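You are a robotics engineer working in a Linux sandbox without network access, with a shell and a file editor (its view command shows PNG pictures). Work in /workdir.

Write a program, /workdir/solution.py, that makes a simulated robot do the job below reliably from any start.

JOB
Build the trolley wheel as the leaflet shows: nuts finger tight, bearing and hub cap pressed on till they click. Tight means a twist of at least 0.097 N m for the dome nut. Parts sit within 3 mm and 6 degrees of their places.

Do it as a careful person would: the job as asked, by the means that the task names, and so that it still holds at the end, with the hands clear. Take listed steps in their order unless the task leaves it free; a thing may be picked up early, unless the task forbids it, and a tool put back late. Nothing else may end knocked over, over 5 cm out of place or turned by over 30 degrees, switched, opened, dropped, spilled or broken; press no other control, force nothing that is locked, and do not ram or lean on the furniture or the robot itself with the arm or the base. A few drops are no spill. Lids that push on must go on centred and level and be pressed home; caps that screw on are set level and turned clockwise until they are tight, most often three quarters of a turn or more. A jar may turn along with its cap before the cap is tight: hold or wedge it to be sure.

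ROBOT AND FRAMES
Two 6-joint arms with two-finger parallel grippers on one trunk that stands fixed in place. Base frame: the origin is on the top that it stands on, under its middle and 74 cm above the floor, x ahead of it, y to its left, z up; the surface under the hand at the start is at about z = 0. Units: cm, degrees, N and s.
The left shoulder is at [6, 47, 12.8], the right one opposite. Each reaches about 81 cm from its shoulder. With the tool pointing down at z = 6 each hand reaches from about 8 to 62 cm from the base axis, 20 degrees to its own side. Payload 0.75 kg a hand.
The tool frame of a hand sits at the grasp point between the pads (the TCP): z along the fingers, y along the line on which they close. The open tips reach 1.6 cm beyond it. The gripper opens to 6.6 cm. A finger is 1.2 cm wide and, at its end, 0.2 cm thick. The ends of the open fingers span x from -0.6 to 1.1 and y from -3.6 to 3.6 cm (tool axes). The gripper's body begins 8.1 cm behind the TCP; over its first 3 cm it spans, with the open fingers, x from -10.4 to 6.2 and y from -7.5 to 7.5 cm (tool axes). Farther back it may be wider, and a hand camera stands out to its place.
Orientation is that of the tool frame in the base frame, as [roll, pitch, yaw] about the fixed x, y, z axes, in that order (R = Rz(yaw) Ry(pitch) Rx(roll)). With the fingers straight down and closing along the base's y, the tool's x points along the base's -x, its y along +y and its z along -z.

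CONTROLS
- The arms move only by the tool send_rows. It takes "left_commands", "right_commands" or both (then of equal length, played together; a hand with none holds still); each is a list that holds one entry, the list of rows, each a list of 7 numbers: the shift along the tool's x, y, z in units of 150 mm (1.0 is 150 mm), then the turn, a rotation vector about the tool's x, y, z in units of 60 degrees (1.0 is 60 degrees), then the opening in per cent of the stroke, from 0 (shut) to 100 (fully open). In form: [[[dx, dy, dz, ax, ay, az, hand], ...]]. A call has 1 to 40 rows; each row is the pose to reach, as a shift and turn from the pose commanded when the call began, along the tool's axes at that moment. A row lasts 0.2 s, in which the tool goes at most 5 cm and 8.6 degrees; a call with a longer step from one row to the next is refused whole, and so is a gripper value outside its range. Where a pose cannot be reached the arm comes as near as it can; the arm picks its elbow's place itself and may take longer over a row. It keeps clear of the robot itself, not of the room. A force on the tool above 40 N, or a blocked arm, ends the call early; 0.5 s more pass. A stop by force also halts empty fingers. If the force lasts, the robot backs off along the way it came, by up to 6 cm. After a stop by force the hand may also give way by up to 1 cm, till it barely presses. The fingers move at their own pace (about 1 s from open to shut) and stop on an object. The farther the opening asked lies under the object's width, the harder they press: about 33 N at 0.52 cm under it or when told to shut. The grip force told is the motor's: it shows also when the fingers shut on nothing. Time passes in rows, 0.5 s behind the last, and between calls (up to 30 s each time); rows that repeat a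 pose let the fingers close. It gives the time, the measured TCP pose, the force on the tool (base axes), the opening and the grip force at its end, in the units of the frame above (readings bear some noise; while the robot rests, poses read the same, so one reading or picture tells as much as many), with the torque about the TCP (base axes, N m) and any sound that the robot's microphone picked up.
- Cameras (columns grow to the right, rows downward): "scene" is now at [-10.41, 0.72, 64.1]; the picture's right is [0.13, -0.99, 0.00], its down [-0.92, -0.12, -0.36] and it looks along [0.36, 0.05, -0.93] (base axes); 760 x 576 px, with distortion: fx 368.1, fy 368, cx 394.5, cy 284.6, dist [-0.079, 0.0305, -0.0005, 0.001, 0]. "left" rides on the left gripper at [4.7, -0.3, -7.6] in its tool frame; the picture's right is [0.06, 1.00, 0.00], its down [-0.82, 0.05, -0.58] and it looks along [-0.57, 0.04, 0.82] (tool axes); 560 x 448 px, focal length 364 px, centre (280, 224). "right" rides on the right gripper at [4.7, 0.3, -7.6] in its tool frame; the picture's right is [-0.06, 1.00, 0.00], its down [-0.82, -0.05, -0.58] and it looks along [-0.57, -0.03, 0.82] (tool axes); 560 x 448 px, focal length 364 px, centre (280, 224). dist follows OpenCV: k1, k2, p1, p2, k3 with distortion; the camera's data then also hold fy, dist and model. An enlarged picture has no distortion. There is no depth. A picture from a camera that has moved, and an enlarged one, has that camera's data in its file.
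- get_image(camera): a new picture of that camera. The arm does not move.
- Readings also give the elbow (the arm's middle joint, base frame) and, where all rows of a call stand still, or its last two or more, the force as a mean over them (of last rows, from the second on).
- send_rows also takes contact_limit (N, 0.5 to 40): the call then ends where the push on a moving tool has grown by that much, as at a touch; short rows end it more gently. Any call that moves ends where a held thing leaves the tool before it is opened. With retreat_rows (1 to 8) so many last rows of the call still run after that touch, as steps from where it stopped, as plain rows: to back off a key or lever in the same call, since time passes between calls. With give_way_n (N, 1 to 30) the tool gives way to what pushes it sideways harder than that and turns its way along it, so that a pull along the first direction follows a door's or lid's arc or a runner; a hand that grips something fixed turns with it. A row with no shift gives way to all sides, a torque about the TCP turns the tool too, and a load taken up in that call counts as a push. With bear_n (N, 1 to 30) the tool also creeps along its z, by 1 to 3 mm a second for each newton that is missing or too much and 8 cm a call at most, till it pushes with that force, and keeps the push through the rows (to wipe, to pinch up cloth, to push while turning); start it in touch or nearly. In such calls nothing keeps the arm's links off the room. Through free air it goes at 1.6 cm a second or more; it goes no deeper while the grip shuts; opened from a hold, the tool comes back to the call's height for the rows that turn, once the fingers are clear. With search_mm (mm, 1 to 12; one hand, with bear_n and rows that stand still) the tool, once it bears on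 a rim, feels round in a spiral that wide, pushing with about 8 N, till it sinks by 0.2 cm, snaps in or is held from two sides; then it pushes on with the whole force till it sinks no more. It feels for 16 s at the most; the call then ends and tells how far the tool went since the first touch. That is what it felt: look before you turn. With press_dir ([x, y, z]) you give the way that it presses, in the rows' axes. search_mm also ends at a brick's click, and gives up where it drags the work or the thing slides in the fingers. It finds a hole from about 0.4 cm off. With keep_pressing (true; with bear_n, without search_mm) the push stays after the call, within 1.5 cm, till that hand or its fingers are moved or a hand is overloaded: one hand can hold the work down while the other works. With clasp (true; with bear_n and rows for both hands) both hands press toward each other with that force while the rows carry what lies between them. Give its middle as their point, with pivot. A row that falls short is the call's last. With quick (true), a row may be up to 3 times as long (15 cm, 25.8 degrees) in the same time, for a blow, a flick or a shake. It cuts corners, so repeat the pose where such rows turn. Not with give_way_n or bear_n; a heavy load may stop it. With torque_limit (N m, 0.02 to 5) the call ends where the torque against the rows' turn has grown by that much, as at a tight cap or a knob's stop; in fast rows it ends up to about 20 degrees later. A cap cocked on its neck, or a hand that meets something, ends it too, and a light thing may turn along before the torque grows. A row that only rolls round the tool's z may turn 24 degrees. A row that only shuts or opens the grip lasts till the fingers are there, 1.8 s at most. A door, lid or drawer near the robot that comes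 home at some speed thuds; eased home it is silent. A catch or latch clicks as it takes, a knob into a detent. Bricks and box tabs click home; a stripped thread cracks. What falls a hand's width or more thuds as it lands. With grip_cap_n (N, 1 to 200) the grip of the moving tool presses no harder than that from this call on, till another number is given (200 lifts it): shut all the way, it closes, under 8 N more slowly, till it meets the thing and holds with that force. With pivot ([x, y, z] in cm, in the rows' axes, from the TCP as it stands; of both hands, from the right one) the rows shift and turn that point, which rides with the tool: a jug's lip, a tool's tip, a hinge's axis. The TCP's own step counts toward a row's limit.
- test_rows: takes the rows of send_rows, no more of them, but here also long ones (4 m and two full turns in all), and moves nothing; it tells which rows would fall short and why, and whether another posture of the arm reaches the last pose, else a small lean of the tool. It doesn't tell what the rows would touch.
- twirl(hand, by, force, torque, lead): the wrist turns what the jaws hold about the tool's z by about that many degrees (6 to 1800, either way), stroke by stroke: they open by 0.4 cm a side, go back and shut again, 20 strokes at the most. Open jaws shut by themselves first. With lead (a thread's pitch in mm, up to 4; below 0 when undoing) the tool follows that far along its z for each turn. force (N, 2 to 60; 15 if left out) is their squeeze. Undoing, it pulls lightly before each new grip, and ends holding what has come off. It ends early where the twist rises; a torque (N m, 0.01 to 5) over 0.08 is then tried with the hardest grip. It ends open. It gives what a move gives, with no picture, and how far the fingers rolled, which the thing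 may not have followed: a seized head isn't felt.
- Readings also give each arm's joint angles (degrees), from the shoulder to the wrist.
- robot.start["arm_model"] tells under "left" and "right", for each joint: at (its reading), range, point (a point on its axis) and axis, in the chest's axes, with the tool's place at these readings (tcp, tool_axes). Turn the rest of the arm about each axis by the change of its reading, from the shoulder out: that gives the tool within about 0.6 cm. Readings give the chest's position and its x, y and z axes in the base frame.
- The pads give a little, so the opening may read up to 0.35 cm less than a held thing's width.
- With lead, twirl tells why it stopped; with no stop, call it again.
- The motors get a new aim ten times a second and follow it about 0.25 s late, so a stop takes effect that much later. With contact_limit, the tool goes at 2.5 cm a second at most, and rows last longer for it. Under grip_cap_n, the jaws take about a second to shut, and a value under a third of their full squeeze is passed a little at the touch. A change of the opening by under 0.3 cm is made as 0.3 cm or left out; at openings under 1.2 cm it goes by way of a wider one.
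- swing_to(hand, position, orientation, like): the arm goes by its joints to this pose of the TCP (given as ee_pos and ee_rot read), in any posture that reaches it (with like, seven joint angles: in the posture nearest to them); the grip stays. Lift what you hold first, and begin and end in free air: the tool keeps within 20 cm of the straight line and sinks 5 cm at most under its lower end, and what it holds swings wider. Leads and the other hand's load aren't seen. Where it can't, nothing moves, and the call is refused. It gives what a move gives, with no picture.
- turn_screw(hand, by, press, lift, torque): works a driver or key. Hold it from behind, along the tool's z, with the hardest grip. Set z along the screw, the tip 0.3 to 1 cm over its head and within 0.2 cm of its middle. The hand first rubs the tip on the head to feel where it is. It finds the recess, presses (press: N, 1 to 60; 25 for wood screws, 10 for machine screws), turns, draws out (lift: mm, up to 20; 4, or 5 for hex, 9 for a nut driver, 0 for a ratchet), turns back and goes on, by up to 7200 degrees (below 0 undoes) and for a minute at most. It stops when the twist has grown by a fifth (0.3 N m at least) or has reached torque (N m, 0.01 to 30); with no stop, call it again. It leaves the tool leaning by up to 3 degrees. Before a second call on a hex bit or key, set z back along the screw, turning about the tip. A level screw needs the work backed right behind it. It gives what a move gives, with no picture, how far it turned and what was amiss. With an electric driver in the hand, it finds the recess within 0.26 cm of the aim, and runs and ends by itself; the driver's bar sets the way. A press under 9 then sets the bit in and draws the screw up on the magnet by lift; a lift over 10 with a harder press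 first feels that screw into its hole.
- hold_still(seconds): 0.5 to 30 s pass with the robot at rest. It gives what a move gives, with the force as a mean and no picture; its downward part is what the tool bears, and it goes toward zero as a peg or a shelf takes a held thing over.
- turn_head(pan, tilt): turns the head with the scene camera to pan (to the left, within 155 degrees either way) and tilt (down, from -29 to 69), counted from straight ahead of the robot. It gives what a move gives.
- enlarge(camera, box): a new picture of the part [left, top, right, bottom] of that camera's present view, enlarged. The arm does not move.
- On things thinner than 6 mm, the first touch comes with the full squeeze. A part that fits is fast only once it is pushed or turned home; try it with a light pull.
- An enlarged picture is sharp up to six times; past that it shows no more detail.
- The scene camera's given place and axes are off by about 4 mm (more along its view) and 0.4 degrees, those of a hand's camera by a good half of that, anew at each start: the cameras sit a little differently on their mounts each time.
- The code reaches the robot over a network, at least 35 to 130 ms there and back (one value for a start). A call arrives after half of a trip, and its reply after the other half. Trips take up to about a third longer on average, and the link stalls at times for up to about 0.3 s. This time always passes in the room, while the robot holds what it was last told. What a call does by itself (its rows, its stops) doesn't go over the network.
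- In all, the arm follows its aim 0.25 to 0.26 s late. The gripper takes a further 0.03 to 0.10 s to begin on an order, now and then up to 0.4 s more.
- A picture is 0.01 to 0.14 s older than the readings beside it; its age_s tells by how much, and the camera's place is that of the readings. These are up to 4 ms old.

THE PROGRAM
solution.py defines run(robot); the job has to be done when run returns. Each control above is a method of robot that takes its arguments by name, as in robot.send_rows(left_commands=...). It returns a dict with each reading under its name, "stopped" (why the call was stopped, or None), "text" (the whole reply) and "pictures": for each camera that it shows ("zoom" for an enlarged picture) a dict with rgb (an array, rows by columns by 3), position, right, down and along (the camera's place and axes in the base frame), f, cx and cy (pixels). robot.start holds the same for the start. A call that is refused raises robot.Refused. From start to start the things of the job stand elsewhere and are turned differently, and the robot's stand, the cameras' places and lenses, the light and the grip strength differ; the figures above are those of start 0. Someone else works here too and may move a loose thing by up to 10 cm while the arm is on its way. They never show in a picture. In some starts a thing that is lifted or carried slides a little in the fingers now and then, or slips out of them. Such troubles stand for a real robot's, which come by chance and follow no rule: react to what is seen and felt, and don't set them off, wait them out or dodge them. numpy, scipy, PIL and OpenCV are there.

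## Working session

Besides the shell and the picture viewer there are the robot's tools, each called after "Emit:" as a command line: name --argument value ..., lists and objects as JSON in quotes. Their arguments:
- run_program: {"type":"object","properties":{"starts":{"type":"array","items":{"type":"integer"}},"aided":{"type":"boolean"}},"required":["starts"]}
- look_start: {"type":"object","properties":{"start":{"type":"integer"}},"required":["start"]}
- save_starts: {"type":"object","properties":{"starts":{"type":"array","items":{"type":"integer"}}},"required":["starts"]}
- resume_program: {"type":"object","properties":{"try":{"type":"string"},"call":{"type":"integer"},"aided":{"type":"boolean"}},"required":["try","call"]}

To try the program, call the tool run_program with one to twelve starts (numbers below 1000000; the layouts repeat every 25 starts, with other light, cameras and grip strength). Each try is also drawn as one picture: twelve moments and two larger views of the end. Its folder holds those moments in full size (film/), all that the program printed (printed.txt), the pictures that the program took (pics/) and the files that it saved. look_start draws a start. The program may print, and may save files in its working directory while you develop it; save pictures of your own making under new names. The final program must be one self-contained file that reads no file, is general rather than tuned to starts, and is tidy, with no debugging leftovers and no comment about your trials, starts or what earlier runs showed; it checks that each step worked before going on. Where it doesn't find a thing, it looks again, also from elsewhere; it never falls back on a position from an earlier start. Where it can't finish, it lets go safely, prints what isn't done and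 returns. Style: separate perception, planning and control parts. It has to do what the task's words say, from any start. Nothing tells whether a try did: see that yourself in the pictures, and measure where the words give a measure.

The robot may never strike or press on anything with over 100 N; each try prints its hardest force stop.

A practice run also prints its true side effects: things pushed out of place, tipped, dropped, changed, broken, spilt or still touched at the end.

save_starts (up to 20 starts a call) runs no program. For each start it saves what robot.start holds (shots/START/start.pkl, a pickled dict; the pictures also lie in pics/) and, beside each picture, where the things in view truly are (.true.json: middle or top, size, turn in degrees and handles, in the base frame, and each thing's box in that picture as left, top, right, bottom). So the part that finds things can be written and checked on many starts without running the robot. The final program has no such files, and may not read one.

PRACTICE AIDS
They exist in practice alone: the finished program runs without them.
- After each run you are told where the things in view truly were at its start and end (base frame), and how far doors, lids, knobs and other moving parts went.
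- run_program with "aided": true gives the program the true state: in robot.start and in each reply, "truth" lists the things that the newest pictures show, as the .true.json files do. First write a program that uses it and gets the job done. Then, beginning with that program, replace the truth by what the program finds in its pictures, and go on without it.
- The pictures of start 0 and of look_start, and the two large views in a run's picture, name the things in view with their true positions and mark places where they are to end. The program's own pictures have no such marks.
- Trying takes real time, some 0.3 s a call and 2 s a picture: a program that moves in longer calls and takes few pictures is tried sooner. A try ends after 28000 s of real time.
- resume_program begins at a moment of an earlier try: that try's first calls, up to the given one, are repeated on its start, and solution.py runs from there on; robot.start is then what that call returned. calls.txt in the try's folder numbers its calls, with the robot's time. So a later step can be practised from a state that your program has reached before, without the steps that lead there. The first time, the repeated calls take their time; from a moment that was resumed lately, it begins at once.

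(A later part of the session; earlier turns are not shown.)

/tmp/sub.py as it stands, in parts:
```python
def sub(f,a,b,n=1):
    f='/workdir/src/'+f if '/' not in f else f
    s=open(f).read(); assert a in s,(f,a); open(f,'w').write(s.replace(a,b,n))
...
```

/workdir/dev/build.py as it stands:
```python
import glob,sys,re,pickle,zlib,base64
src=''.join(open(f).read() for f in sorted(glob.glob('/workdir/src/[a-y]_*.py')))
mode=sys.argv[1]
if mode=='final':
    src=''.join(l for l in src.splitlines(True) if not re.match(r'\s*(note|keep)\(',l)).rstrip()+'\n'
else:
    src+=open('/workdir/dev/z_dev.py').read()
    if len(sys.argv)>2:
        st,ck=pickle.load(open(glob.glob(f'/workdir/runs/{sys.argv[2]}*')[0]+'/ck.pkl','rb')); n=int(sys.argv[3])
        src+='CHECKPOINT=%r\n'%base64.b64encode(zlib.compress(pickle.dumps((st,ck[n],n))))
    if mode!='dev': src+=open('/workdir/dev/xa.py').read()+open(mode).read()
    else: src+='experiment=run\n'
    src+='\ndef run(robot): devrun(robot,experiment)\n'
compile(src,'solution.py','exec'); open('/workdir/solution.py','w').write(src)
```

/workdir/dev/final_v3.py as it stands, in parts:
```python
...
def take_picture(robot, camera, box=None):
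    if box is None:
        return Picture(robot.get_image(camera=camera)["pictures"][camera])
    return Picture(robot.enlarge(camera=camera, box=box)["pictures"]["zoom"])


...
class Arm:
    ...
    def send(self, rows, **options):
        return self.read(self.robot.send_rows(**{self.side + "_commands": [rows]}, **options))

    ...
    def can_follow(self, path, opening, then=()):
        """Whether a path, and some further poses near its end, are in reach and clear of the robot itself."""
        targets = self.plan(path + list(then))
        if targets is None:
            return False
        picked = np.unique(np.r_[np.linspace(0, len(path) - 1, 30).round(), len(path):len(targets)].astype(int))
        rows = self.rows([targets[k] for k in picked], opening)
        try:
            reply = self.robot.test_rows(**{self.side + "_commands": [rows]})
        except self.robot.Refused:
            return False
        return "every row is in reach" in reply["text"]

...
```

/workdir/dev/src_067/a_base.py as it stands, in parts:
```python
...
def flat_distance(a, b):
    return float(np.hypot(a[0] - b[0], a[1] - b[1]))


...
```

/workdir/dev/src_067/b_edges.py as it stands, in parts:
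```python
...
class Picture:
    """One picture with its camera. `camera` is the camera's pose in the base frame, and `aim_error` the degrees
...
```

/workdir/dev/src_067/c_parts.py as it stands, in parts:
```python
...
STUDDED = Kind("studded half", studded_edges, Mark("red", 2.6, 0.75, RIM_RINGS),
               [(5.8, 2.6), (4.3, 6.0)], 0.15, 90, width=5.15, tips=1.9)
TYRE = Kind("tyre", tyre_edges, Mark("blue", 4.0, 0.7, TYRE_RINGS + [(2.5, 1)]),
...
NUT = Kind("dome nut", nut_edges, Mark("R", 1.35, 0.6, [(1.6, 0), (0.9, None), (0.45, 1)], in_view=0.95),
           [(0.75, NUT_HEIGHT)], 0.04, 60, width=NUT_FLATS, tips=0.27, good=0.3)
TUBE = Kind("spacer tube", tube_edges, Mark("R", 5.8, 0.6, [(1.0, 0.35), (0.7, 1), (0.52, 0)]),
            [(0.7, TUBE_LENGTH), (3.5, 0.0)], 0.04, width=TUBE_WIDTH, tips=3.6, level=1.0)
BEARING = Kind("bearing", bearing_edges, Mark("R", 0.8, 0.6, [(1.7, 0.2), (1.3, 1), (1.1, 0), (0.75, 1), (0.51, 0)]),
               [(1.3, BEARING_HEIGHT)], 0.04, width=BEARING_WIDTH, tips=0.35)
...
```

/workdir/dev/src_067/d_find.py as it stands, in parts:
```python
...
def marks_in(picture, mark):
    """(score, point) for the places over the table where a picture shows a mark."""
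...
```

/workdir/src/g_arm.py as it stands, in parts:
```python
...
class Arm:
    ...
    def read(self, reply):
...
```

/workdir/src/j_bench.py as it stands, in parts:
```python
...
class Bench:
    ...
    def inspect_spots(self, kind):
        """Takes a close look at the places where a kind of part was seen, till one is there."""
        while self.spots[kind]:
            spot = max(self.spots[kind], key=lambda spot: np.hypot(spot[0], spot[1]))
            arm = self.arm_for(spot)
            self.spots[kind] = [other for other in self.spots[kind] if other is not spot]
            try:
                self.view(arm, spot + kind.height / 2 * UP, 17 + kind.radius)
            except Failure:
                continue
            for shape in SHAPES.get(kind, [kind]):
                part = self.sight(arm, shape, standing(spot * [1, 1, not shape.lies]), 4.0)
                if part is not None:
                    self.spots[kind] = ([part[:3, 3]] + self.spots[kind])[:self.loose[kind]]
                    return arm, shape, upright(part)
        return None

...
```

```bash
cd /workdir && cp dev/final_v3.py solution.py; sed -n "1,75p;385,436p" runs/074_start392/calls.txt | awk '{printf "%s:%s ", $1,$4}' | sed 's/send_rows/S/g; s/test_rows/T/g; s/enlarge/E/g; s/get_image/I/g'; echo; ls runs/074_start392/pics | grep png | sort -n | tr '\n' ' '; cat src/d_find.py
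```

```text
1:swing_to 2:S 3:swing_to 4:S 5:I 6:T 7:S 8:S 9:I 10:E 11:T 12:S 13:E 14:T 15:S 16:E 17:S 18:S 19:T 20:S 21:S 22:I 23:E 24:T 25:S 26:E 27:S 28:S 29:I 30:E 31:E 32:E 33:E 34:E 35:E 36:E 37:E 38:E 39:E 40:E 41:E 42:E 43:E 44:E 45:T 46:S 47:S 48:I 49:E 50:E 51:E 52:E 53:E 54:E 55:E 56:E 57:E 58:E 59:E 60:S 61:S 62:T 63:S 64:S 65:I 66:E 67:E 68:E 69:E 70:E 71:E 72:E 73:E 74:E 75:E 385:S 386:S 387:S 388:S 389:T 390:S 391:E 392:E 393:T 394:S 395:E 396:E 397:T 398:S 399:E 400:S 401:S 402:S 403:S 404:S 405:S 406:S 407:S 408:S 409:S 410:S 411:S 412:S 413:S 414:S 415:S 416:swing_to 417:T 418:S 419:S 420:S 421:S 422:S 423:S 424:S 425:S 426:S 427:T 428:S 429:E 430:E 431:T 432:S 433:E 434:S 435:S 436:S 
000_left.png 000_right.png 000_scene.png 006_scene.png 011_right.png 012_zoom.png 015_zoom.png 019_zoom.png 027_left.png 028_zoom.png 032_zoom.png 036_scene.png 037_zoom.png 038_zoom.png 039_zoom.png 040_zoom.png 041_zoom.png 042_zoom.png 043_zoom.png 044_zoom.png 045_zoom.png 046_zoom.png 047_zoom.png 048_zoom.png 049_zoom.png 050_zoom.png 051_zoom.png 057_left.png 058_zoom.png 059_zoom.png 060_zoom.png 061_zoom.png 062_zoom.png 063_zoom.png 064_zoom.png 065_zoom.png 066_zoom.png 067_zoom.png 068_zoom.png 076_right.png 077_zoom.png 078_zoom.png 079_zoom.png 080_zoom.png 081_zoom.png 082_zoom.png 083_zoom.png 084_zoom.png 085_zoom.png 086_zoom.png 087_zoom.png 091_zoom.png 095_zoom.png 115_left.png 119_left.png 135_zoom.png 139_zoom.png 142_zoom.png 146_zoom.png 155_zoom.png 156_zoom.png 160_zoom.png 163_right.png 174_zoom.png 178_zoom.png 185_zoom.png 196_zoom.png 203_zoom.png 206_zoom.png 207_zoom.png 211_zoom.png 219_zoom.png 220_zoom.png 229_right.png 230_zoom.png 233_right.png 234_zoom.png 316_right.png 317_zoom.png 321_zoom.png 322_zoom.png 325_zoom.png 326_zoom.png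 329_zoom.png 341_zoom.png 342_zoom.png 350_right.png 351_zoom.png 358_right.png 359_zoom.png 363_right.png 364_zoom.png 367_right.png 368_zoom.png 436_zoom.png 437_zoom.png 440_zoom.png 441_zoom.png 444_zoom.png 475_zoom.png 476_zoom.png 479_zoom.png 494_zoom.png 495_zoom.png 498_zoom.png 507_zoom.png 508_zoom.png 516_right.png 517_zoom.png 524_right.png 525_zoom.png 528_right.png 529_zoom.png 532_right.png 533_zoom.png 589_right.png 590_zoom.png 593_scene.png 594_zoom.png 595_zoom.png 596_zoom.png 597_zoom.png 598_zoom.png 599_zoom.png 600_zoom.png 601_zoom.png 602_zoom.png 603_zoom.png 604_zoom.png 605_zoom.png 606_zoom.png 607_zoom.png 608_zoom.png 612_zoom.png 613_zoom.png 619_left.png 620_zoom.png 621_zoom.png 622_zoom.png 623_zoom.png 624_zoom.png 625_zoom.png 626_zoom.png 627_zoom.png 628_zoom.png 629_zoom.png 635_right.png 636_zoom.png 637_zoom.png 638_zoom.png 639_zoom.png 640_zoom.png 641_zoom.png 642_zoom.png 643_zoom.png 644_zoom.png 645_zoom.png 649_zoom.png 650_zoom.png 653_zoom.png 663_zoom.png 664_zoom.png 672_right.png 673_zoom.png 680_right.png 681_zoom.png 684_right.png 685_zoom.png 689_right.png 690_zoom.png 757_zoom.png 758_zoom.png 761_zoom.png 764_zoom.png 772_zoom.png 773_zoom.png 781_right.png 782_zoom.png 791_zoom.png 792_zoom.png 795_zoom.png 798_zoom.png 806_zoom.png 807_zoom.png 815_right.png 816_zoom.png 823_right.png 824_zoom.png 827_right.png 828_zoom.png 837_zoom.png 838_zoom.png 841_zoom.png 848_right.png 859_zoom.png 860_zoom.png 863_zoom.png 866_zoom.png 884_zoom.png 885_zoom.png 889_right.png 890_zoom.png 900_right.png 901_zoom.png 904_zoom.png 910_right.png 921_zoom.png 922_zoom.png # ======================================================================================
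# Perception: finding parts
# ======================================================================================
TABLE = np.array([(x, y, 0.0) for x in range(-10, 45, 2) for y in range(-54, 55, 2)])
TOLERANCES = (0.25, 0.6)  # a strict and a lenient edge fit are both tried


def correlate(view, seen, template, in_view):
    """How well a template (NaN: any value) matches a view, at each place where a share `in_view` of it is seen."""
    used = np.isfinite(template).astype(np.float32)
    pattern = np.nan_to_num(template)
    seen = seen.astype(np.float32)
    view = (view - view.mean()) * seen

    def slide(image, kernel):
        return cv2.filter2D(image, -1, kernel, borderType=cv2.BORDER_CONSTANT)

    count = np.maximum(slide(seen, used), 1)
    view_sum, pattern_sum = slide(view, used), slide(seen, pattern)
    view_spread = np.maximum(slide(view * view, used) - view_sum ** 2 / count, 0) + 50 * count
    pattern_spread = np.maximum(slide(seen, pattern * pattern) - pattern_sum ** 2 / count, 0) + 1e-3 * count
    score = (slide(view, pattern) - view_sum * pattern_sum / count) / np.sqrt(view_spread * pattern_spread)
    return score * (count > in_view * used.sum())


def marks_in(picture, mark):
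    """(score, point) for the places over the table where a picture shows a mark."""
    area = TABLE[picture.pinpoints(TABLE + mark.height * UP)]
    if not len(area):
        return []
    x, y = np.meshgrid(*(np.arange(area[:, axis].min() - 3, area[:, axis].max() + 3, mark.step) for axis in (0, 1)))
    grid = np.stack([x, y, np.full_like(x, mark.height)], -1)
    view, seen = sample(picture.channel(mark.channel), picture.pixels(grid)), picture.pinpoints(grid)
    score = np.max([correlate(view, seen, template, mark.in_view) for template in mark.templates], 0)
    peaks = (score > mark.least) & (score == cv2.dilate(score, np.ones(mark.templates[0].shape, np.uint8)))
    return list(zip(score[peaks], grid[peaks]))


def tiles_of(picture):
    """Overlapping boxes of a picture that, enlarged, show the table finely enough for the small parts."""
    area = TABLE[picture.pinpoints(TABLE)]
    if not len(area):
        return []
    pixels, whole = picture.pixels(area), np.array([picture.width, picture.height])
    distance = np.median(np.linalg.norm(area - picture.camera[:3, 3], axis=1))
    size = whole / np.clip(distance / picture.focal[0] / 0.05, 1.5, 6)
    cells = np.unique((pixels - pixels.min(0)) // (0.8 * size), axis=0)
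    middles = np.clip(pixels.min(0) + (cells + 0.5) * 0.8 * size, size / 2, whole - size / 2)
    return [[int(value) for value in np.r_[middle - size / 2, middle + size / 2]] for middle in middles]


def spot_parts(look, wanted, posts):
    """Where parts seem to stand in a camera's view, the likeliest first. `look` takes a picture of a box or of
    the whole, `wanted` tells how many of each kind are sought, and what lies on `posts` or on a part of an
    earlier kind is passed over."""
    whole = look()
    tiles = [] if all(kind.large for kind in wanted) else [look(box) for box in tiles_of(whole)]
    posts, spots = list(posts), {kind: [] for kind in wanted}
    for kind in wanted:
        marks = [mark for picture in ([whole] if kind.large else tiles) for mark in marks_in(picture, kind.mark)]
        if kind in (*FAINT, CAP):  # the leaflet's pictures, which stand beyond, pass for these
            marks = [mark for mark in marks if abs(mark[1][0] - 15) < 22]
        for _, point in sorted(marks, key=lambda mark: -mark[0]):
            ray = along_rays(point, whole.camera[:3, 3], np.arange(0, 7, 0.5)[:, None])
            if len(spots[kind]) < wanted[kind] and clearance(point[None] if kind.large else ray, posts) > 0:
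                note("spotted", kind.name, _, point)
                spots[kind].append(np.r_[point[:2], kind.level])
                posts += kind.posts_at(point, 0.5)
    keep(picture=whole, tag="survey")
    return spots


def locate(picture, kind, guess, spread, tilt=0.3):
    """Fits a part that is within `spread` cm and `tilt` degrees of the pose `guess`. Gives None if it is not there."""
    starts = [(guess, spread if kind.large else 0.4)]
    if not kind.large:
        starts += [(standing(point * [1, 1, 0] + kind.level * UP), 0.4) for _, point in marks_in(picture, kind.mark)
                   if flat_distance(point, guess[:3, 3]) < spread]
    sizes = (1,) if kind in FAINT else (0.94, 1, 1.06)  # faint edges do not tell the distance
    yaws, fits = np.arange(0, max(kind.symmetry, 1), 6), []
    for start, reach in starts:
        place = inverse(picture.camera) @ start
        leeway = (0.5, 0.5, 0.25 if kind in FAINT else 0.12 * place[2, 3], tilt, tilt, 6 if kind.symmetry else 0.01)
        for rough in sweep_edges(picture, place, kind.edges, (reach, reach), kind.grain, yaws, sizes)[:3]:
            fits += [fit_edges(picture, rough, kind.edges, leeway, 2.5 * kind.grain, each) for each in TOLERANCES]
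    fit = max(fits, key=lambda fit: fit.count)
    note("locate", kind.name, fit.share, fit.count, fit.pose[:3, 3], yaw_of(fit.pose), tilt_of(fit.pose))
    keep(picture=picture, tag=kind.name, kind=kind.edges.__name__, guess=guess, place=fit.place, spread=spread, tilt=tilt)
    return fit if fit.share > kind.good and fit.count > 15 else None


def refine(picture, kind, guess):
    """Fits a large part that is within a few millimetres of the pose `guess`. Gives None if it is not there."""
    place = inverse(picture.camera) @ guess
    starts = [place] + sweep_edges(picture, place, kind.edges, (0.6, 0.6), kind.grain / 2)
    fit = max((fit_edges(picture, start, kind.edges, (0.3, 0.3, 0.1, 0.3, 0.3, 0.7), 0.3, tolerance)
               for start in starts for tolerance in TOLERANCES), key=lambda fit: fit.count)
    note("refine", fit.share, fit.count, difference(fit.pose, guess) * [1, 1, 1, 57, 57, 57])
    keep(picture=picture, tag="closely", kind=kind.edges.__name__, guess=guess, place=fit.place)
    return fit if fit.share > 0.35 and fit.count > 20 else None


def locate_held(picture, kind, guess):
    """Fits a small part that the fingers hold along its y, so that it can only have slid or tipped in its x-z plane."""
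    tips, leeway, good = (0, -8, 8), (0.2, 0.03, 0.2, 0.2, 6.0, 0.1), 0.35
    if kind is NUT:
        tips, leeway, good = (0,), (0.2, 0.02, 0.05, 0.2, 0.2, 0.1), 0.25
    fits = []
    for tip, slide in [(0, 0.2)] + [(tip, 0.6) for tip in tips]:
        place = inverse(picture.camera) @ guess @ pose(rotation=turn_y(tip))
        rough, = sweep_edges(picture, place, kind.edges, (0.06, slide), kind.grain / 2)
        fits += [fit_edges(picture, rough, kind.edges, leeway, 2.5 * kind.grain, each) for each in TOLERANCES]
    fit = max(fits, key=lambda fit: fit.count)
    note("locate held", kind.name, fit.share, fit.count, difference(inverse(guess) @ fit.pose, np.eye(4)) * [1, 1, 1, 57, 57, 57])
    keep(picture=picture, tag="held " + kind.name, kind=kind.edges.__name__, guess=guess, place=fit.place)
    return fit if fit.share > good else None


def locate_askew(picture, kind, point, spread):
    """The pose of a part that lies within `spread` of a point and may lean any way; None if it is not there."""
    yaws, leeway, fits = np.arange(0, max(kind.symmetry, 1), 10), (0.5, 0.5, 1, 8, 8, 6 if kind.symmetry else 0.01), []
    for lean in np.radians([np.zeros(3), *20 * spokes(8), *42 * spokes(14)]):
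        place = inverse(picture.camera) @ pose(point, turn(lean))
        for reach, grain in ((spread, 2 * kind.grain), (6 * kind.grain, kind.grain)):
            place = sweep_edges(picture, place, kind.edges, (reach, reach), grain, yaws, (0.93, 1, 1.07))[0]
            fits.append(fit_edges(picture, place, kind.edges, leeway, 2.5 * grain, max(TOLERANCES)))
            place = fits[-1].place
    fit = max(fits, key=lambda fit: fit.count * (1 - tilt_of(fit.pose) / 250))  # a ring looks alike at two leans
    note("askew", kind.name, fit.share, fit.count, apply(fit.pose, kind.height / 2 * UP), tilt_of(fit.pose))
    keep(picture=picture, tag="askew " + kind.name, kind=kind.edges.__name__, point=point, place=fit.place, spread=spread, truth=_B[0].robot.truth)
    return fit.pose if fit.share > kind.good + 0.13 and fit.count > 30 else None


def locate_over_seat(picture, kind, seat, most):
    """The pose of a small part that stands up to `most` over its seat; None if it is not on the seat's axis.
    The bearing and the cap may be cocked."""
    edges, top = TOPS[kind]
    eye, cocked = picture.camera[:3, 3], kind in (BEARING, CAP)
    leeway = (0.3, 0.3, 0.5, *[8 if cocked else 0.3] * 2, 6 if kind.symmetry else 0.01)
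    starts = [pose(height * UP) for height in np.arange(0.1, most, 0.5)]
    starts += [pose(0.5 * UP, turn(lean)) for lean in np.radians(20) * spokes(8) if cocked]
    fits = []
    for start in starts:
        place = inverse(picture.camera) @ seat @ start
        rough = sweep_edges(picture, place, edges, (0.15 + 0.15 * most, 0.15 + 0.35 * most), kind.grain,
                            np.arange(0, kind.symmetry + 1, 6))
        fits += [fit_edges(picture, each, edges, leeway, 2.5 * kind.grain) for each in rough[:3]]
    fit = max(fits, key=lambda fit: fit.count)
    heights = np.arange(-0.6, most + 0.6, 0.02)
    ray = along_rays(apply(fit.pose, top * UP), eye, seat[2, 3] + top + heights[:, None])
    aside = np.linalg.norm(ray[:, :2] - seat[:2, 3], axis=1)
    note("height", kind.name, fit.share, fit.count, heights[aside.argmin()], aside.min(), tilt_of(fit.pose))
    keep(picture=picture, tag="seated " + kind.name, kind=edges.__name__, guess=seat, place=fit.place)
    if fit.share < 0.38 or aside.min() > 0.2 + 0.01 * tilt_of(fit.pose):
        return None
    return pose(seat[:3, 3] + heights[aside.argmin()] * UP, fit.pose[:3, :3])
```

```bash
cd /workdir && cat dev/lib.py | head -60; cat runs/074_start392/pics/037_zoom.json; echo; sed -n '/^class Picture/,/^def /p' src/a_base.py; cat > /tmp/m1.py <<'EOF'
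from PIL import Image, ImageDraw
import sys
d='runs/074_start392/pics/'
names=['036_scene','076_right','436_zoom','437_zoom','440_zoom','475_zoom','476_zoom','479_zoom']
W=Image.new('RGB',(1600,640))
for k,n in enumerate(names):
    im=Image.open(d+n+'.png').convert('RGB').resize((400,320)); ImageDraw.Draw(im).text((4,4),n,fill='yellow'); W.paste(im,(400*(k%4),320*(k//4)))
W.save('/tmp/m392.png')
EOF
python3 /tmp/m1.py
```

```text
import glob,pickle,sys
for _f in sorted(glob.glob('/workdir/src/[a-y]_*.py')): exec(compile(open(_f).read(),_f,'exec'))
sys.path.insert(0,'/workdir/dev')
from mont import mont
np.set_printoptions(precision=2,suppress=True,linewidth=170)
def draw(pic,place=None,edges_of=None,k=1,im=None,col=(0,255,0)):
    if im is None:
        im=pic.rgb[...,::-1].copy(); im[...,0]+=60*pic.hidden
        im=cv2.resize(np.clip(im,0,255).astype('u1'),None,fx=k,fy=k,interpolation=cv2.INTER_CUBIC)
    if place is not None:
        for e in edges_of(inverse(place)[:3,3]):
            for u in pic.project(apply(place,e.points)): cv2.circle(im,tuple(int(v) for v in np.round(((u+.5)*k-.5)*16)),12,col,-1,cv2.LINE_AA,4)
    return im
def toolpose(r,h): return pose(r[h+'_ee_pos'],Rotation.from_euler('xyz',r[h+'_ee_rot'],degrees=True).as_matrix())
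def plot(x,y,c=None,title='',W=560,H=150,line=True):
    x,y=np.asarray(x,float),np.asarray(y,float); im=np.full((H,W,3),255,'u1'); lo,hi=y.min(),y.max()+1e-6
    px=45+(x-x.min())/(np.ptp(x)+1e-9)*(W-55); py=H-10-(y-lo)/(hi-lo)*(H-22)
    for v in np.linspace(lo,hi,4):
        yy=int(H-10-(v-lo)/(hi-lo)*(H-22)); cv2.line(im,(45,yy),(W,yy),(220,220,220)); cv2.putText(im,f'{v:.2f}',(0,yy+4),0,.4,(0,0,0))
    if line: cv2.polylines(im,[np.c_[px,py].astype('i4')],False,(150,150,150))
    for i in range(len(x)): cv2.circle(im,(int(px[i]),int(py[i])),3,(0,0,0) if c is None else c[i],-1)
    cv2.putText(im,title+f' [{x.min():.1f}..{x.max():.1f}]',(60,10),0,.4,(0,100,0)); return im
def note(*a): pass
def keep(**k): pass
def unpic(d):
    p=Picture.__new__(Picture); p.rgb=d['rgb'].astype('f4'); p.height,p.width=p.rgb.shape[:2]; p.focal=d['focal'];p.centre=d['centre'];p.camera=d['camera'];p.dist=d['dist'];p._channels={};p.aim_error=0.4
    p.hidden=np.unpackbits(d['hidden'])[:p.height*p.width].reshape(p.height,p.width).astype('f4'); return p
def kept(run):
    f=open(glob.glob(f'/workdir/runs/{run}*')[0]+'/keep.pkl','rb'); K=[]
    while f.peek(1): K+=pickle.load(f)
    for k in K:
        if 'pic' in k: k['pic']=unpic(k['pic'])
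    return K
{"position": [-9.87, 0.68, 64.52], "right": [0.1111, -0.9938, 0.0], "down": [-0.8982, -0.1004, -0.4279], "along": [0.4252, 0.0475, -0.9038], "f": 1430.7, "cx": 1326.0, "cy": 523.8, "age_s": 0.035}
```

View /tmp/m392.png

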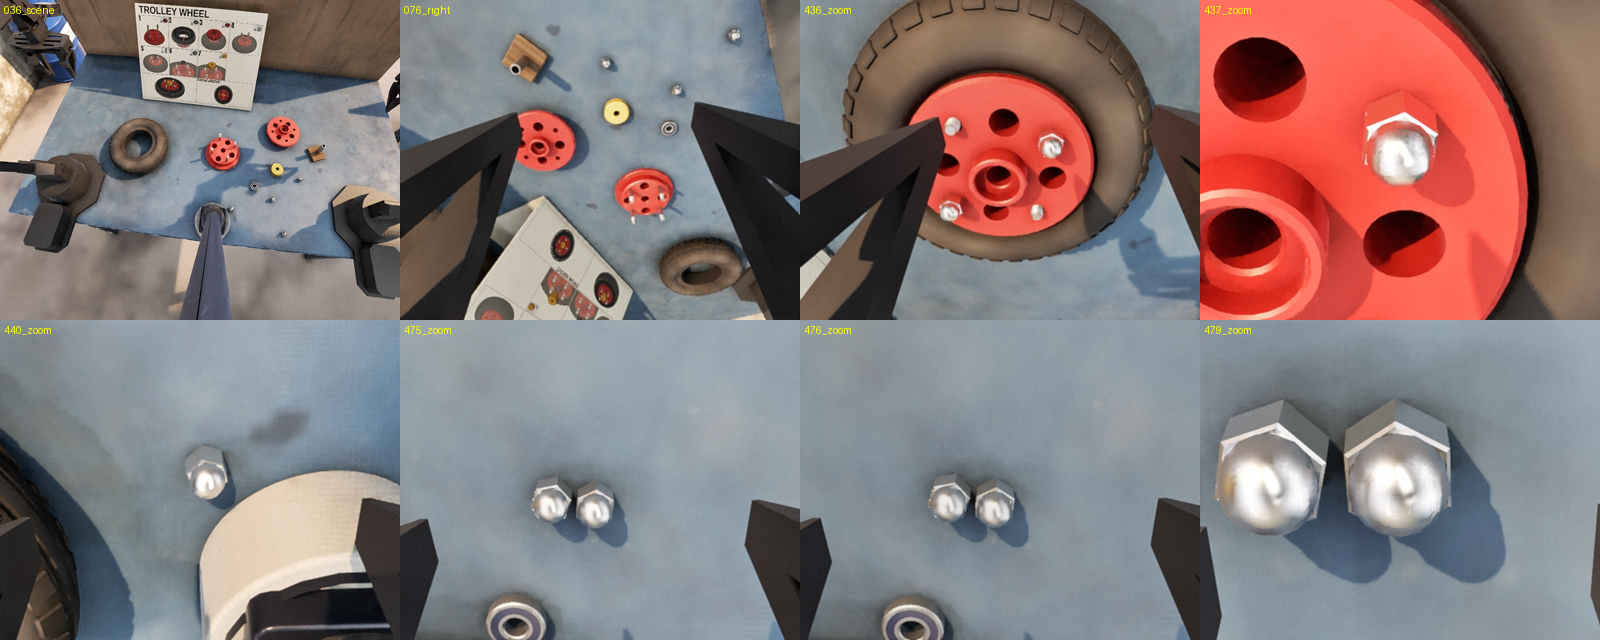

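```bash
cd /workdir && grep -n "class Picture" src/*.py && sed -n '/^class Picture/,/^def /p' src/b_edges.py | head -90; sed -n '/^class Mark/,/^class Kind/p' src/c_parts.py; cat > /tmp/s1.py <<'EOF'
exec(open('/workdir/dev/lib.py').read())
import json
from PIL import Image
def load(d,n):
    f=glob.glob(f'{d}/{n:03d}_*.png')[0]; j=json.load(open(f[:-3]+'json')); j['rgb']=np.array(Image.open(f).convert('RGB')); return Picture(j)
d='runs/074_start392/pics'
for a,b in ((36,51),(57,68),(76,87)):
    tiles=[load(d,n) for n in range(a+1,b+1)]
    for t in tiles: t.aim_error=0.4 if a==36 else 1.5
    for kind in (NUT,BEARING,TUBE):
        m=sorted([x for t in tiles for x in marks_in(t,kind.mark)],key=lambda x:-x[0])
        print(a,kind.name,[(round(float(s),2),*p[:2].round(1).tolist()) for s,p in m[:14]])
EOF
python3 /tmp/s1.py
```

```text
src/b_edges.py:4:class Picture:
class Picture:
    """One picture with its camera. `camera` is the camera's pose in the base frame, and `aim_error` the degrees
    by which that may be off."""

    def __init__(self, data):
        self.rgb = np.asarray(data["rgb"], np.float32)
        self.height, self.width = self.rgb.shape[:2]
        self.focal = np.array([data["f"], data.get("fy", data["f"])], float)
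        self.centre = np.array([data["cx"], data["cy"]], float) - 0.5
        self.dist = data.get("dist")
        u, _, v = np.linalg.svd(np.c_[data["right"], data["down"], data["along"]])
        self.camera, self.aim_error = pose(data["position"], u @ v), 0.4
        self.hidden = np.zeros((self.height, self.width), np.float32)
        self._channels = {}

    def project(self, points):
        """Pixels of points given in the camera's frame."""
        depth = np.maximum(points[..., 2:], 0.5)
        xy = np.clip(points[..., :2] / depth, -3, 3)
        if self.dist is not None:
            k1, k2, p1, p2, k3 = self.dist
            x, y = xy[..., 0], xy[..., 1]
            r2 = x * x + y * y
            gain = 1 + r2 * (k1 + r2 * (k2 + r2 * k3))
            xy = np.stack([x * gain + 2 * p1 * x * y + p2 * (r2 + 2 * x * x),
                           y * gain + p1 * (r2 + 2 * y * y) + 2 * p2 * x * y], -1)
        return xy * self.focal + self.centre

    def pixels(self, points):
        """Pixels of points given in the base frame."""
        return self.project(apply(inverse(self.camera), points))

    def shows(self, pixels, margin=1.0):
        u, v = pixels[..., 0], pixels[..., 1]
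        inside = (u > margin) & (u < self.width - 1 - margin) & (v > margin) & (v < self.height - 1 - margin)
        return inside & (sample(self.hidden, pixels) < 0.01)

    def pinpoints(self, points):
        """Whether the picture shows points from near and steeply enough to tell their places on the table."""
        rays = self.camera[:3, 3] - points
        sharply = np.radians(self.aim_error) * (rays ** 2).sum(-1) < 2.5 * rays[..., 2]
        return self.shows(self.pixels(points)) & sharply

    def box_round(self, point, radius):
        """The box to enlarge so as to show `radius` cm round a point; None if that takes the whole view."""
        size = np.array([self.width, self.height])
        depth = max(apply(inverse(self.camera), point)[2], 1.0)
        half = size / self.height * max(1.15 * radius * self.focal[0] / depth, self.height / 10)
        if half[1] > 0.45 * self.height:
            return None
        middle = np.clip(self.pixels(point), half, size - half)
        return [int(value) for value in np.r_[middle - half, middle + half]]

    def hide(self, points):
        """Marks the outline of points in the camera's frame as blocked from view."""
        hull = cv2.convexHull(self.project(points).astype(np.float32))
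        cv2.fillConvexPoly(self.hidden, np.round(hull).astype(np.int32), 1.0)

    def hide_part(self, kind, part):
        """Marks a small part, at a pose in the base frame, as blocked from view."""
        ring = (kind.posts[0][0] + 0.15) * spokes(16)
        self.hide(apply(inverse(self.camera) @ part, np.r_[ring - 0.1 * UP, ring + kind.height * UP]))

    def channel(self, name):
        if name not in self._channels:
            r, g, b = cv2.split(cv2.GaussianBlur(self.rgb, (0, 0), 0.7))
            self._channels[name] = {
                "R": lambda: r,
                "grey": lambda: (r + g + b) / 3,
                "steel": lambda: np.minimum(r, b),
                "red": lambda: r - (g + b) / 2,
                "yellow": lambda: (r + g) / 2 - b,
                "blue": lambda: 60 * np.log((b + 8) / (r + 8)),
                "colour": lambda: np.maximum(b - 0.6 * r, r - 0.6 * b),
                "log": lambda: 100 * np.log((r + g + b) / 3 + 20),
            }[name]()
        return self._channels[name]

    def slopes(self, name, blur, border):
        """The gradient of a channel, blurred by some pixels, inside a border of zeros."""
        image = cv2.GaussianBlur(self.channel(name), (0, 0), 0.6 * blur)
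        slope = np.dstack([cv2.Sobel(image, -1, 1, 0), cv2.Sobel(image, -1, 0, 1)]) * blur / 3
        slope[cv2.dilate(self.hidden, np.ones((3, 3))) > 0] = 0
        return np.pad(slope, ((border, border), (border, border), (0, 0)))


def sample(image, pixels):
class Mark:
    """How a part looks from above: a channel's level, from 0 to 1, within each of several radii round its
    axis, at some height over the table. None is any level. `least` is the correlation that it takes, with
    the share `in_view` of it showing. The axis of a lying part has a `length`."""

    def __init__(self, channel, height, least, rings, length=0.0, in_view=0.7):
        self.channel, self.height, self.least, self.in_view = channel, height, least, in_view
        self.step, self.templates = (rings[0][0] + length / 2) / 22, []
        for yaw in range(0, 180 if length else 1, 12):
            along, across = np.tensordot(turn_z(yaw)[:2, :2], self.step * np.mgrid[-22:23, -22:23], 1)
            distance = np.hypot(np.maximum(np.abs(along) - length / 2, 0), across)
            self.templates.append(np.full(distance.shape, np.nan, np.float32))
            for radius, level in rings:
                self.templates[-1][distance < radius] = level


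RIM_RINGS = [(7.3, 0), (6.3, None), (5.3, 1), (4.3, None), (2.3, 1), (1.0, None)]
TYRE_RINGS = [(12.5, 1), (10.7, None), (9.3, 0), (5.2, None)]


class Kind:
36 dome nut [(0.67, -3.3, 3.6), (0.67, -3.3, 3.5), (0.63, 43.7, 46.9), (0.62, 4.8, -5.0), (0.62, 18.2, -13.7)]
36 bearing [(0.75, 12.5, -11.8)]
36 spacer tube [(0.81, 10.8, -10.8), (0.77, 26.1, -33.0), (0.75, 26.1, -33.0), (0.63, 16.7, -17.7), (0.63, 16.7, -17.7)]
57 dome nut []
57 bearing []
57 spacer tube [(0.67, 15.8, -9.2)]
76 dome nut [(0.87, -0.5, -21.9), (0.86, -0.5, -21.9), (0.85, 9.0, -18.4), (0.84, 9.1, -18.5), (0.78, 16.6, -27.4), (0.73, 27.4, 4.1), (0.73, 21.7, 6.4)]
76 bearing [(0.71, 12.5, -12.6), (0.7, 12.6, -12.6)]
76 spacer tube [(0.78, 26.6, -33.6), (0.78, 26.6, -33.6)]
```

```bash
cd /workdir && sed -n '/^class Kind/,/^STUDDED/p' src/c_parts.py | head -40; cat > /tmp/ed3.py <<'EOF'
import sys; sys.path.insert(0,'dev')
from sub import *
sub('j_bench.py','''                if part is not None:
                    self.spots[kind] = ([part[:3, 3]] + self.spots[kind])[:self.loose[kind]]
''','''                if part is not None and flat_distance(part[:3, 3], self.wheel[:3, 3]) > STUDDED.radius:
                    self.spots[kind] = [part[:3, 3]] + (self.spots[kind] if self.loose[kind] > 1 else [])
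''')
sub('c_parts.py','[(5.8, 2.6), (4.3, 6.0)]','[(5.8, 2.6), (5.3, 6.0)]')
EOF
cp -r src dev/src_074; python3 /tmp/ed3.py; sed -n "690,800p" runs/074_start391/calls.txt | awk '{printf "%s:%s ", $1,$4}' | sed 's/send_rows/S/g; s/test_rows/T/g; s/enlarge/E/g; s/get_image/I/g'
cat > solution.py <<'EOF'
def run(robot):
    print([l for l in robot.start["text"].split("\n") if not l.startswith(("chest", "head", "left", "right_j", "right_el", "right j")) and "torque" not in l and "grip_force" not in l])
    raise SystemExit("probe only")
EOF
```

```text
class Kind:
    """A kind of part. `level` is the height of its underside before it is picked up, `posts` are the
    (radius, top) of cylinders that enclose it, and `grain` is the size of its finest edges.
    It is gripped where it is `width` wide, with the fingertips `tips` above its underside. A fit has to
    find the share `good` of its edges. A part that has fallen over is a kind of its own, `fallen` from another."""

    def __init__(self, name, edges, mark, posts, grain, symmetry=0, width=0.0, tips=0.0, level=0.0, good=0.5,
                 fallen=None):
        self.name, self.edges, self.mark, self.posts, self.grain = name, edges, mark, posts, grain
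        self.symmetry, self.width, self.tips, self.level, self.good = symmetry, width, tips, level, good
        self.radius, self.height = np.max(posts, 0)
        self.large, self.lies, self.stood_up = self.radius > 5, fallen is not None, fallen or self

    def posts_at(self, position, margin):
        return [(position[0], position[1], radius + margin, -5.0, self.level + top + 0.2) for radius, top in self.posts]


STUDDED = Kind("studded half", studded_edges, Mark("red", 2.6, 0.75, RIM_RINGS),
690:S 691:S 692:S 693:T 694:S 695:S 696:E 697:E 698:S 699:S 700:S 701:S 702:S 703:S 704:S 705:I 706:E 707:S 708:S 709:S 710:S 711:swing_to 712:T 713:S 714:E 715:E 716:T 717:S 718:E 719:T 720:S 721:E 722:S 723:S 724:S 725:S 726:S 727:T 728:S 729:E 730:E 731:S 732:S 733:S 734:S 735:S 736:I 737:E 738:S 739:S 740:S 741:S 742:S 743:S 744:T 745:S 746:E 747:E 748:T 749:S 750:E 751:S 752:S 753:S 754:S 755:S 756:S 757:S 758:I 759:S 760:S 761:S 762:S 763:S 764:S 765:I 766:S 767:S 768:S 769:S 770:S 771:S 772:I 773:S 774:S 775:S 776:S 777:hold_still 778:S 779:S 780:swing_to 781:T 782:S 783:S 784:S 785:S 786:S 787:S 788:S 789:S 790:S 791:S 792:T 793:S 794:S 795:E 796:T 797:S 798:E 799:S 800:S 
```

Emit:
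resume_program --try "074_start391" --call 776 --aided true

```text
start 391: the program crashed; ended at 1168 s after 0 calls; force stops 0; side effects: trolley bearing is still touched; picture: runs/076_start391/film.png
truly, at the start (base frame, cm): studded rim half middle [17.6, 0.1, 3.0], turned -55.0 degrees; trolley tyre middle [10.1, 23.1, 2.5], turned -107.0 degrees; outer rim half middle [23.2, -21.3, 2.0], turned -46.0 degrees; spacer tube middle [21.2, -37.5, 3.4], turned -98.0 degrees; dome nut middle [-0.3, -11.8, 0.9], turned -87.0 degrees; dome nut middle [4.0, -17.8, 0.9], turned -108.0 degrees; dome nut middle [4.3, -27.3, 0.9], turned -79.0 degrees; dome nut middle [-0.5, -19.1, 0.9], turned -76.0 degrees; wheel bearing middle [8.5, -16.8, 0.4], turned -106.0 degrees; hub cap middle [10.2, -25.7, 0.7], turned -63.0 degrees; peg block middle [21.2, -37.5, 1.2], turned -98.0 degrees; leaflet middle [48.1, 9.9, 13.3], turned -82.0 degrees
truly, at the end (base frame, cm): studded rim half middle [17.4, 0.1, 3.0], turned -56.0 degrees; trolley tyre middle [17.4, 0.2, 2.6], turned -164.0 degrees; outer rim half middle [17.4, 0.2, 4.6], turned -56.0 degrees; spacer tube middle [17.4, 0.1, 3.3], turned -67.0 degrees; dome nut middle [15.2, 3.4, 6.1], turned 139.0 degrees; dome nut middle [14.1, -2.0, 6.1], turned 108.0 degrees; dome nut middle [20.6, 2.3, 6.1], turned 19.0 degrees; dome nut middle [19.5, -3.1, 6.1], turned -56.0 degrees; wheel bearing middle [17.4, 0.2, 9.5], turned -115.0 degrees; hub cap middle [10.2, -25.7, 0.7], turned -63.0 degrees; leaflet middle [48.1, 9.9, 13.3], turned -82.0 degrees; peg block middle [21.2, -37.5, 1.2], turned -98.0 degrees
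['clock: 1167.9', 'right_ee_pos: [16.73, 1.69, 11.3]', 'right_ee_rot: [-180.0, 4.0, -108.0]', 'right_force: [0.1, -1.8, -7.8]', 'right_width: 2.48']
probe only
```

```bash
cd /workdir && python3 dev/build.py dev && df -h /workdir | tail -1 && du -sh runs
```

```text
/dev/vda        252G   28G   54G  34% /
26G	runs
```

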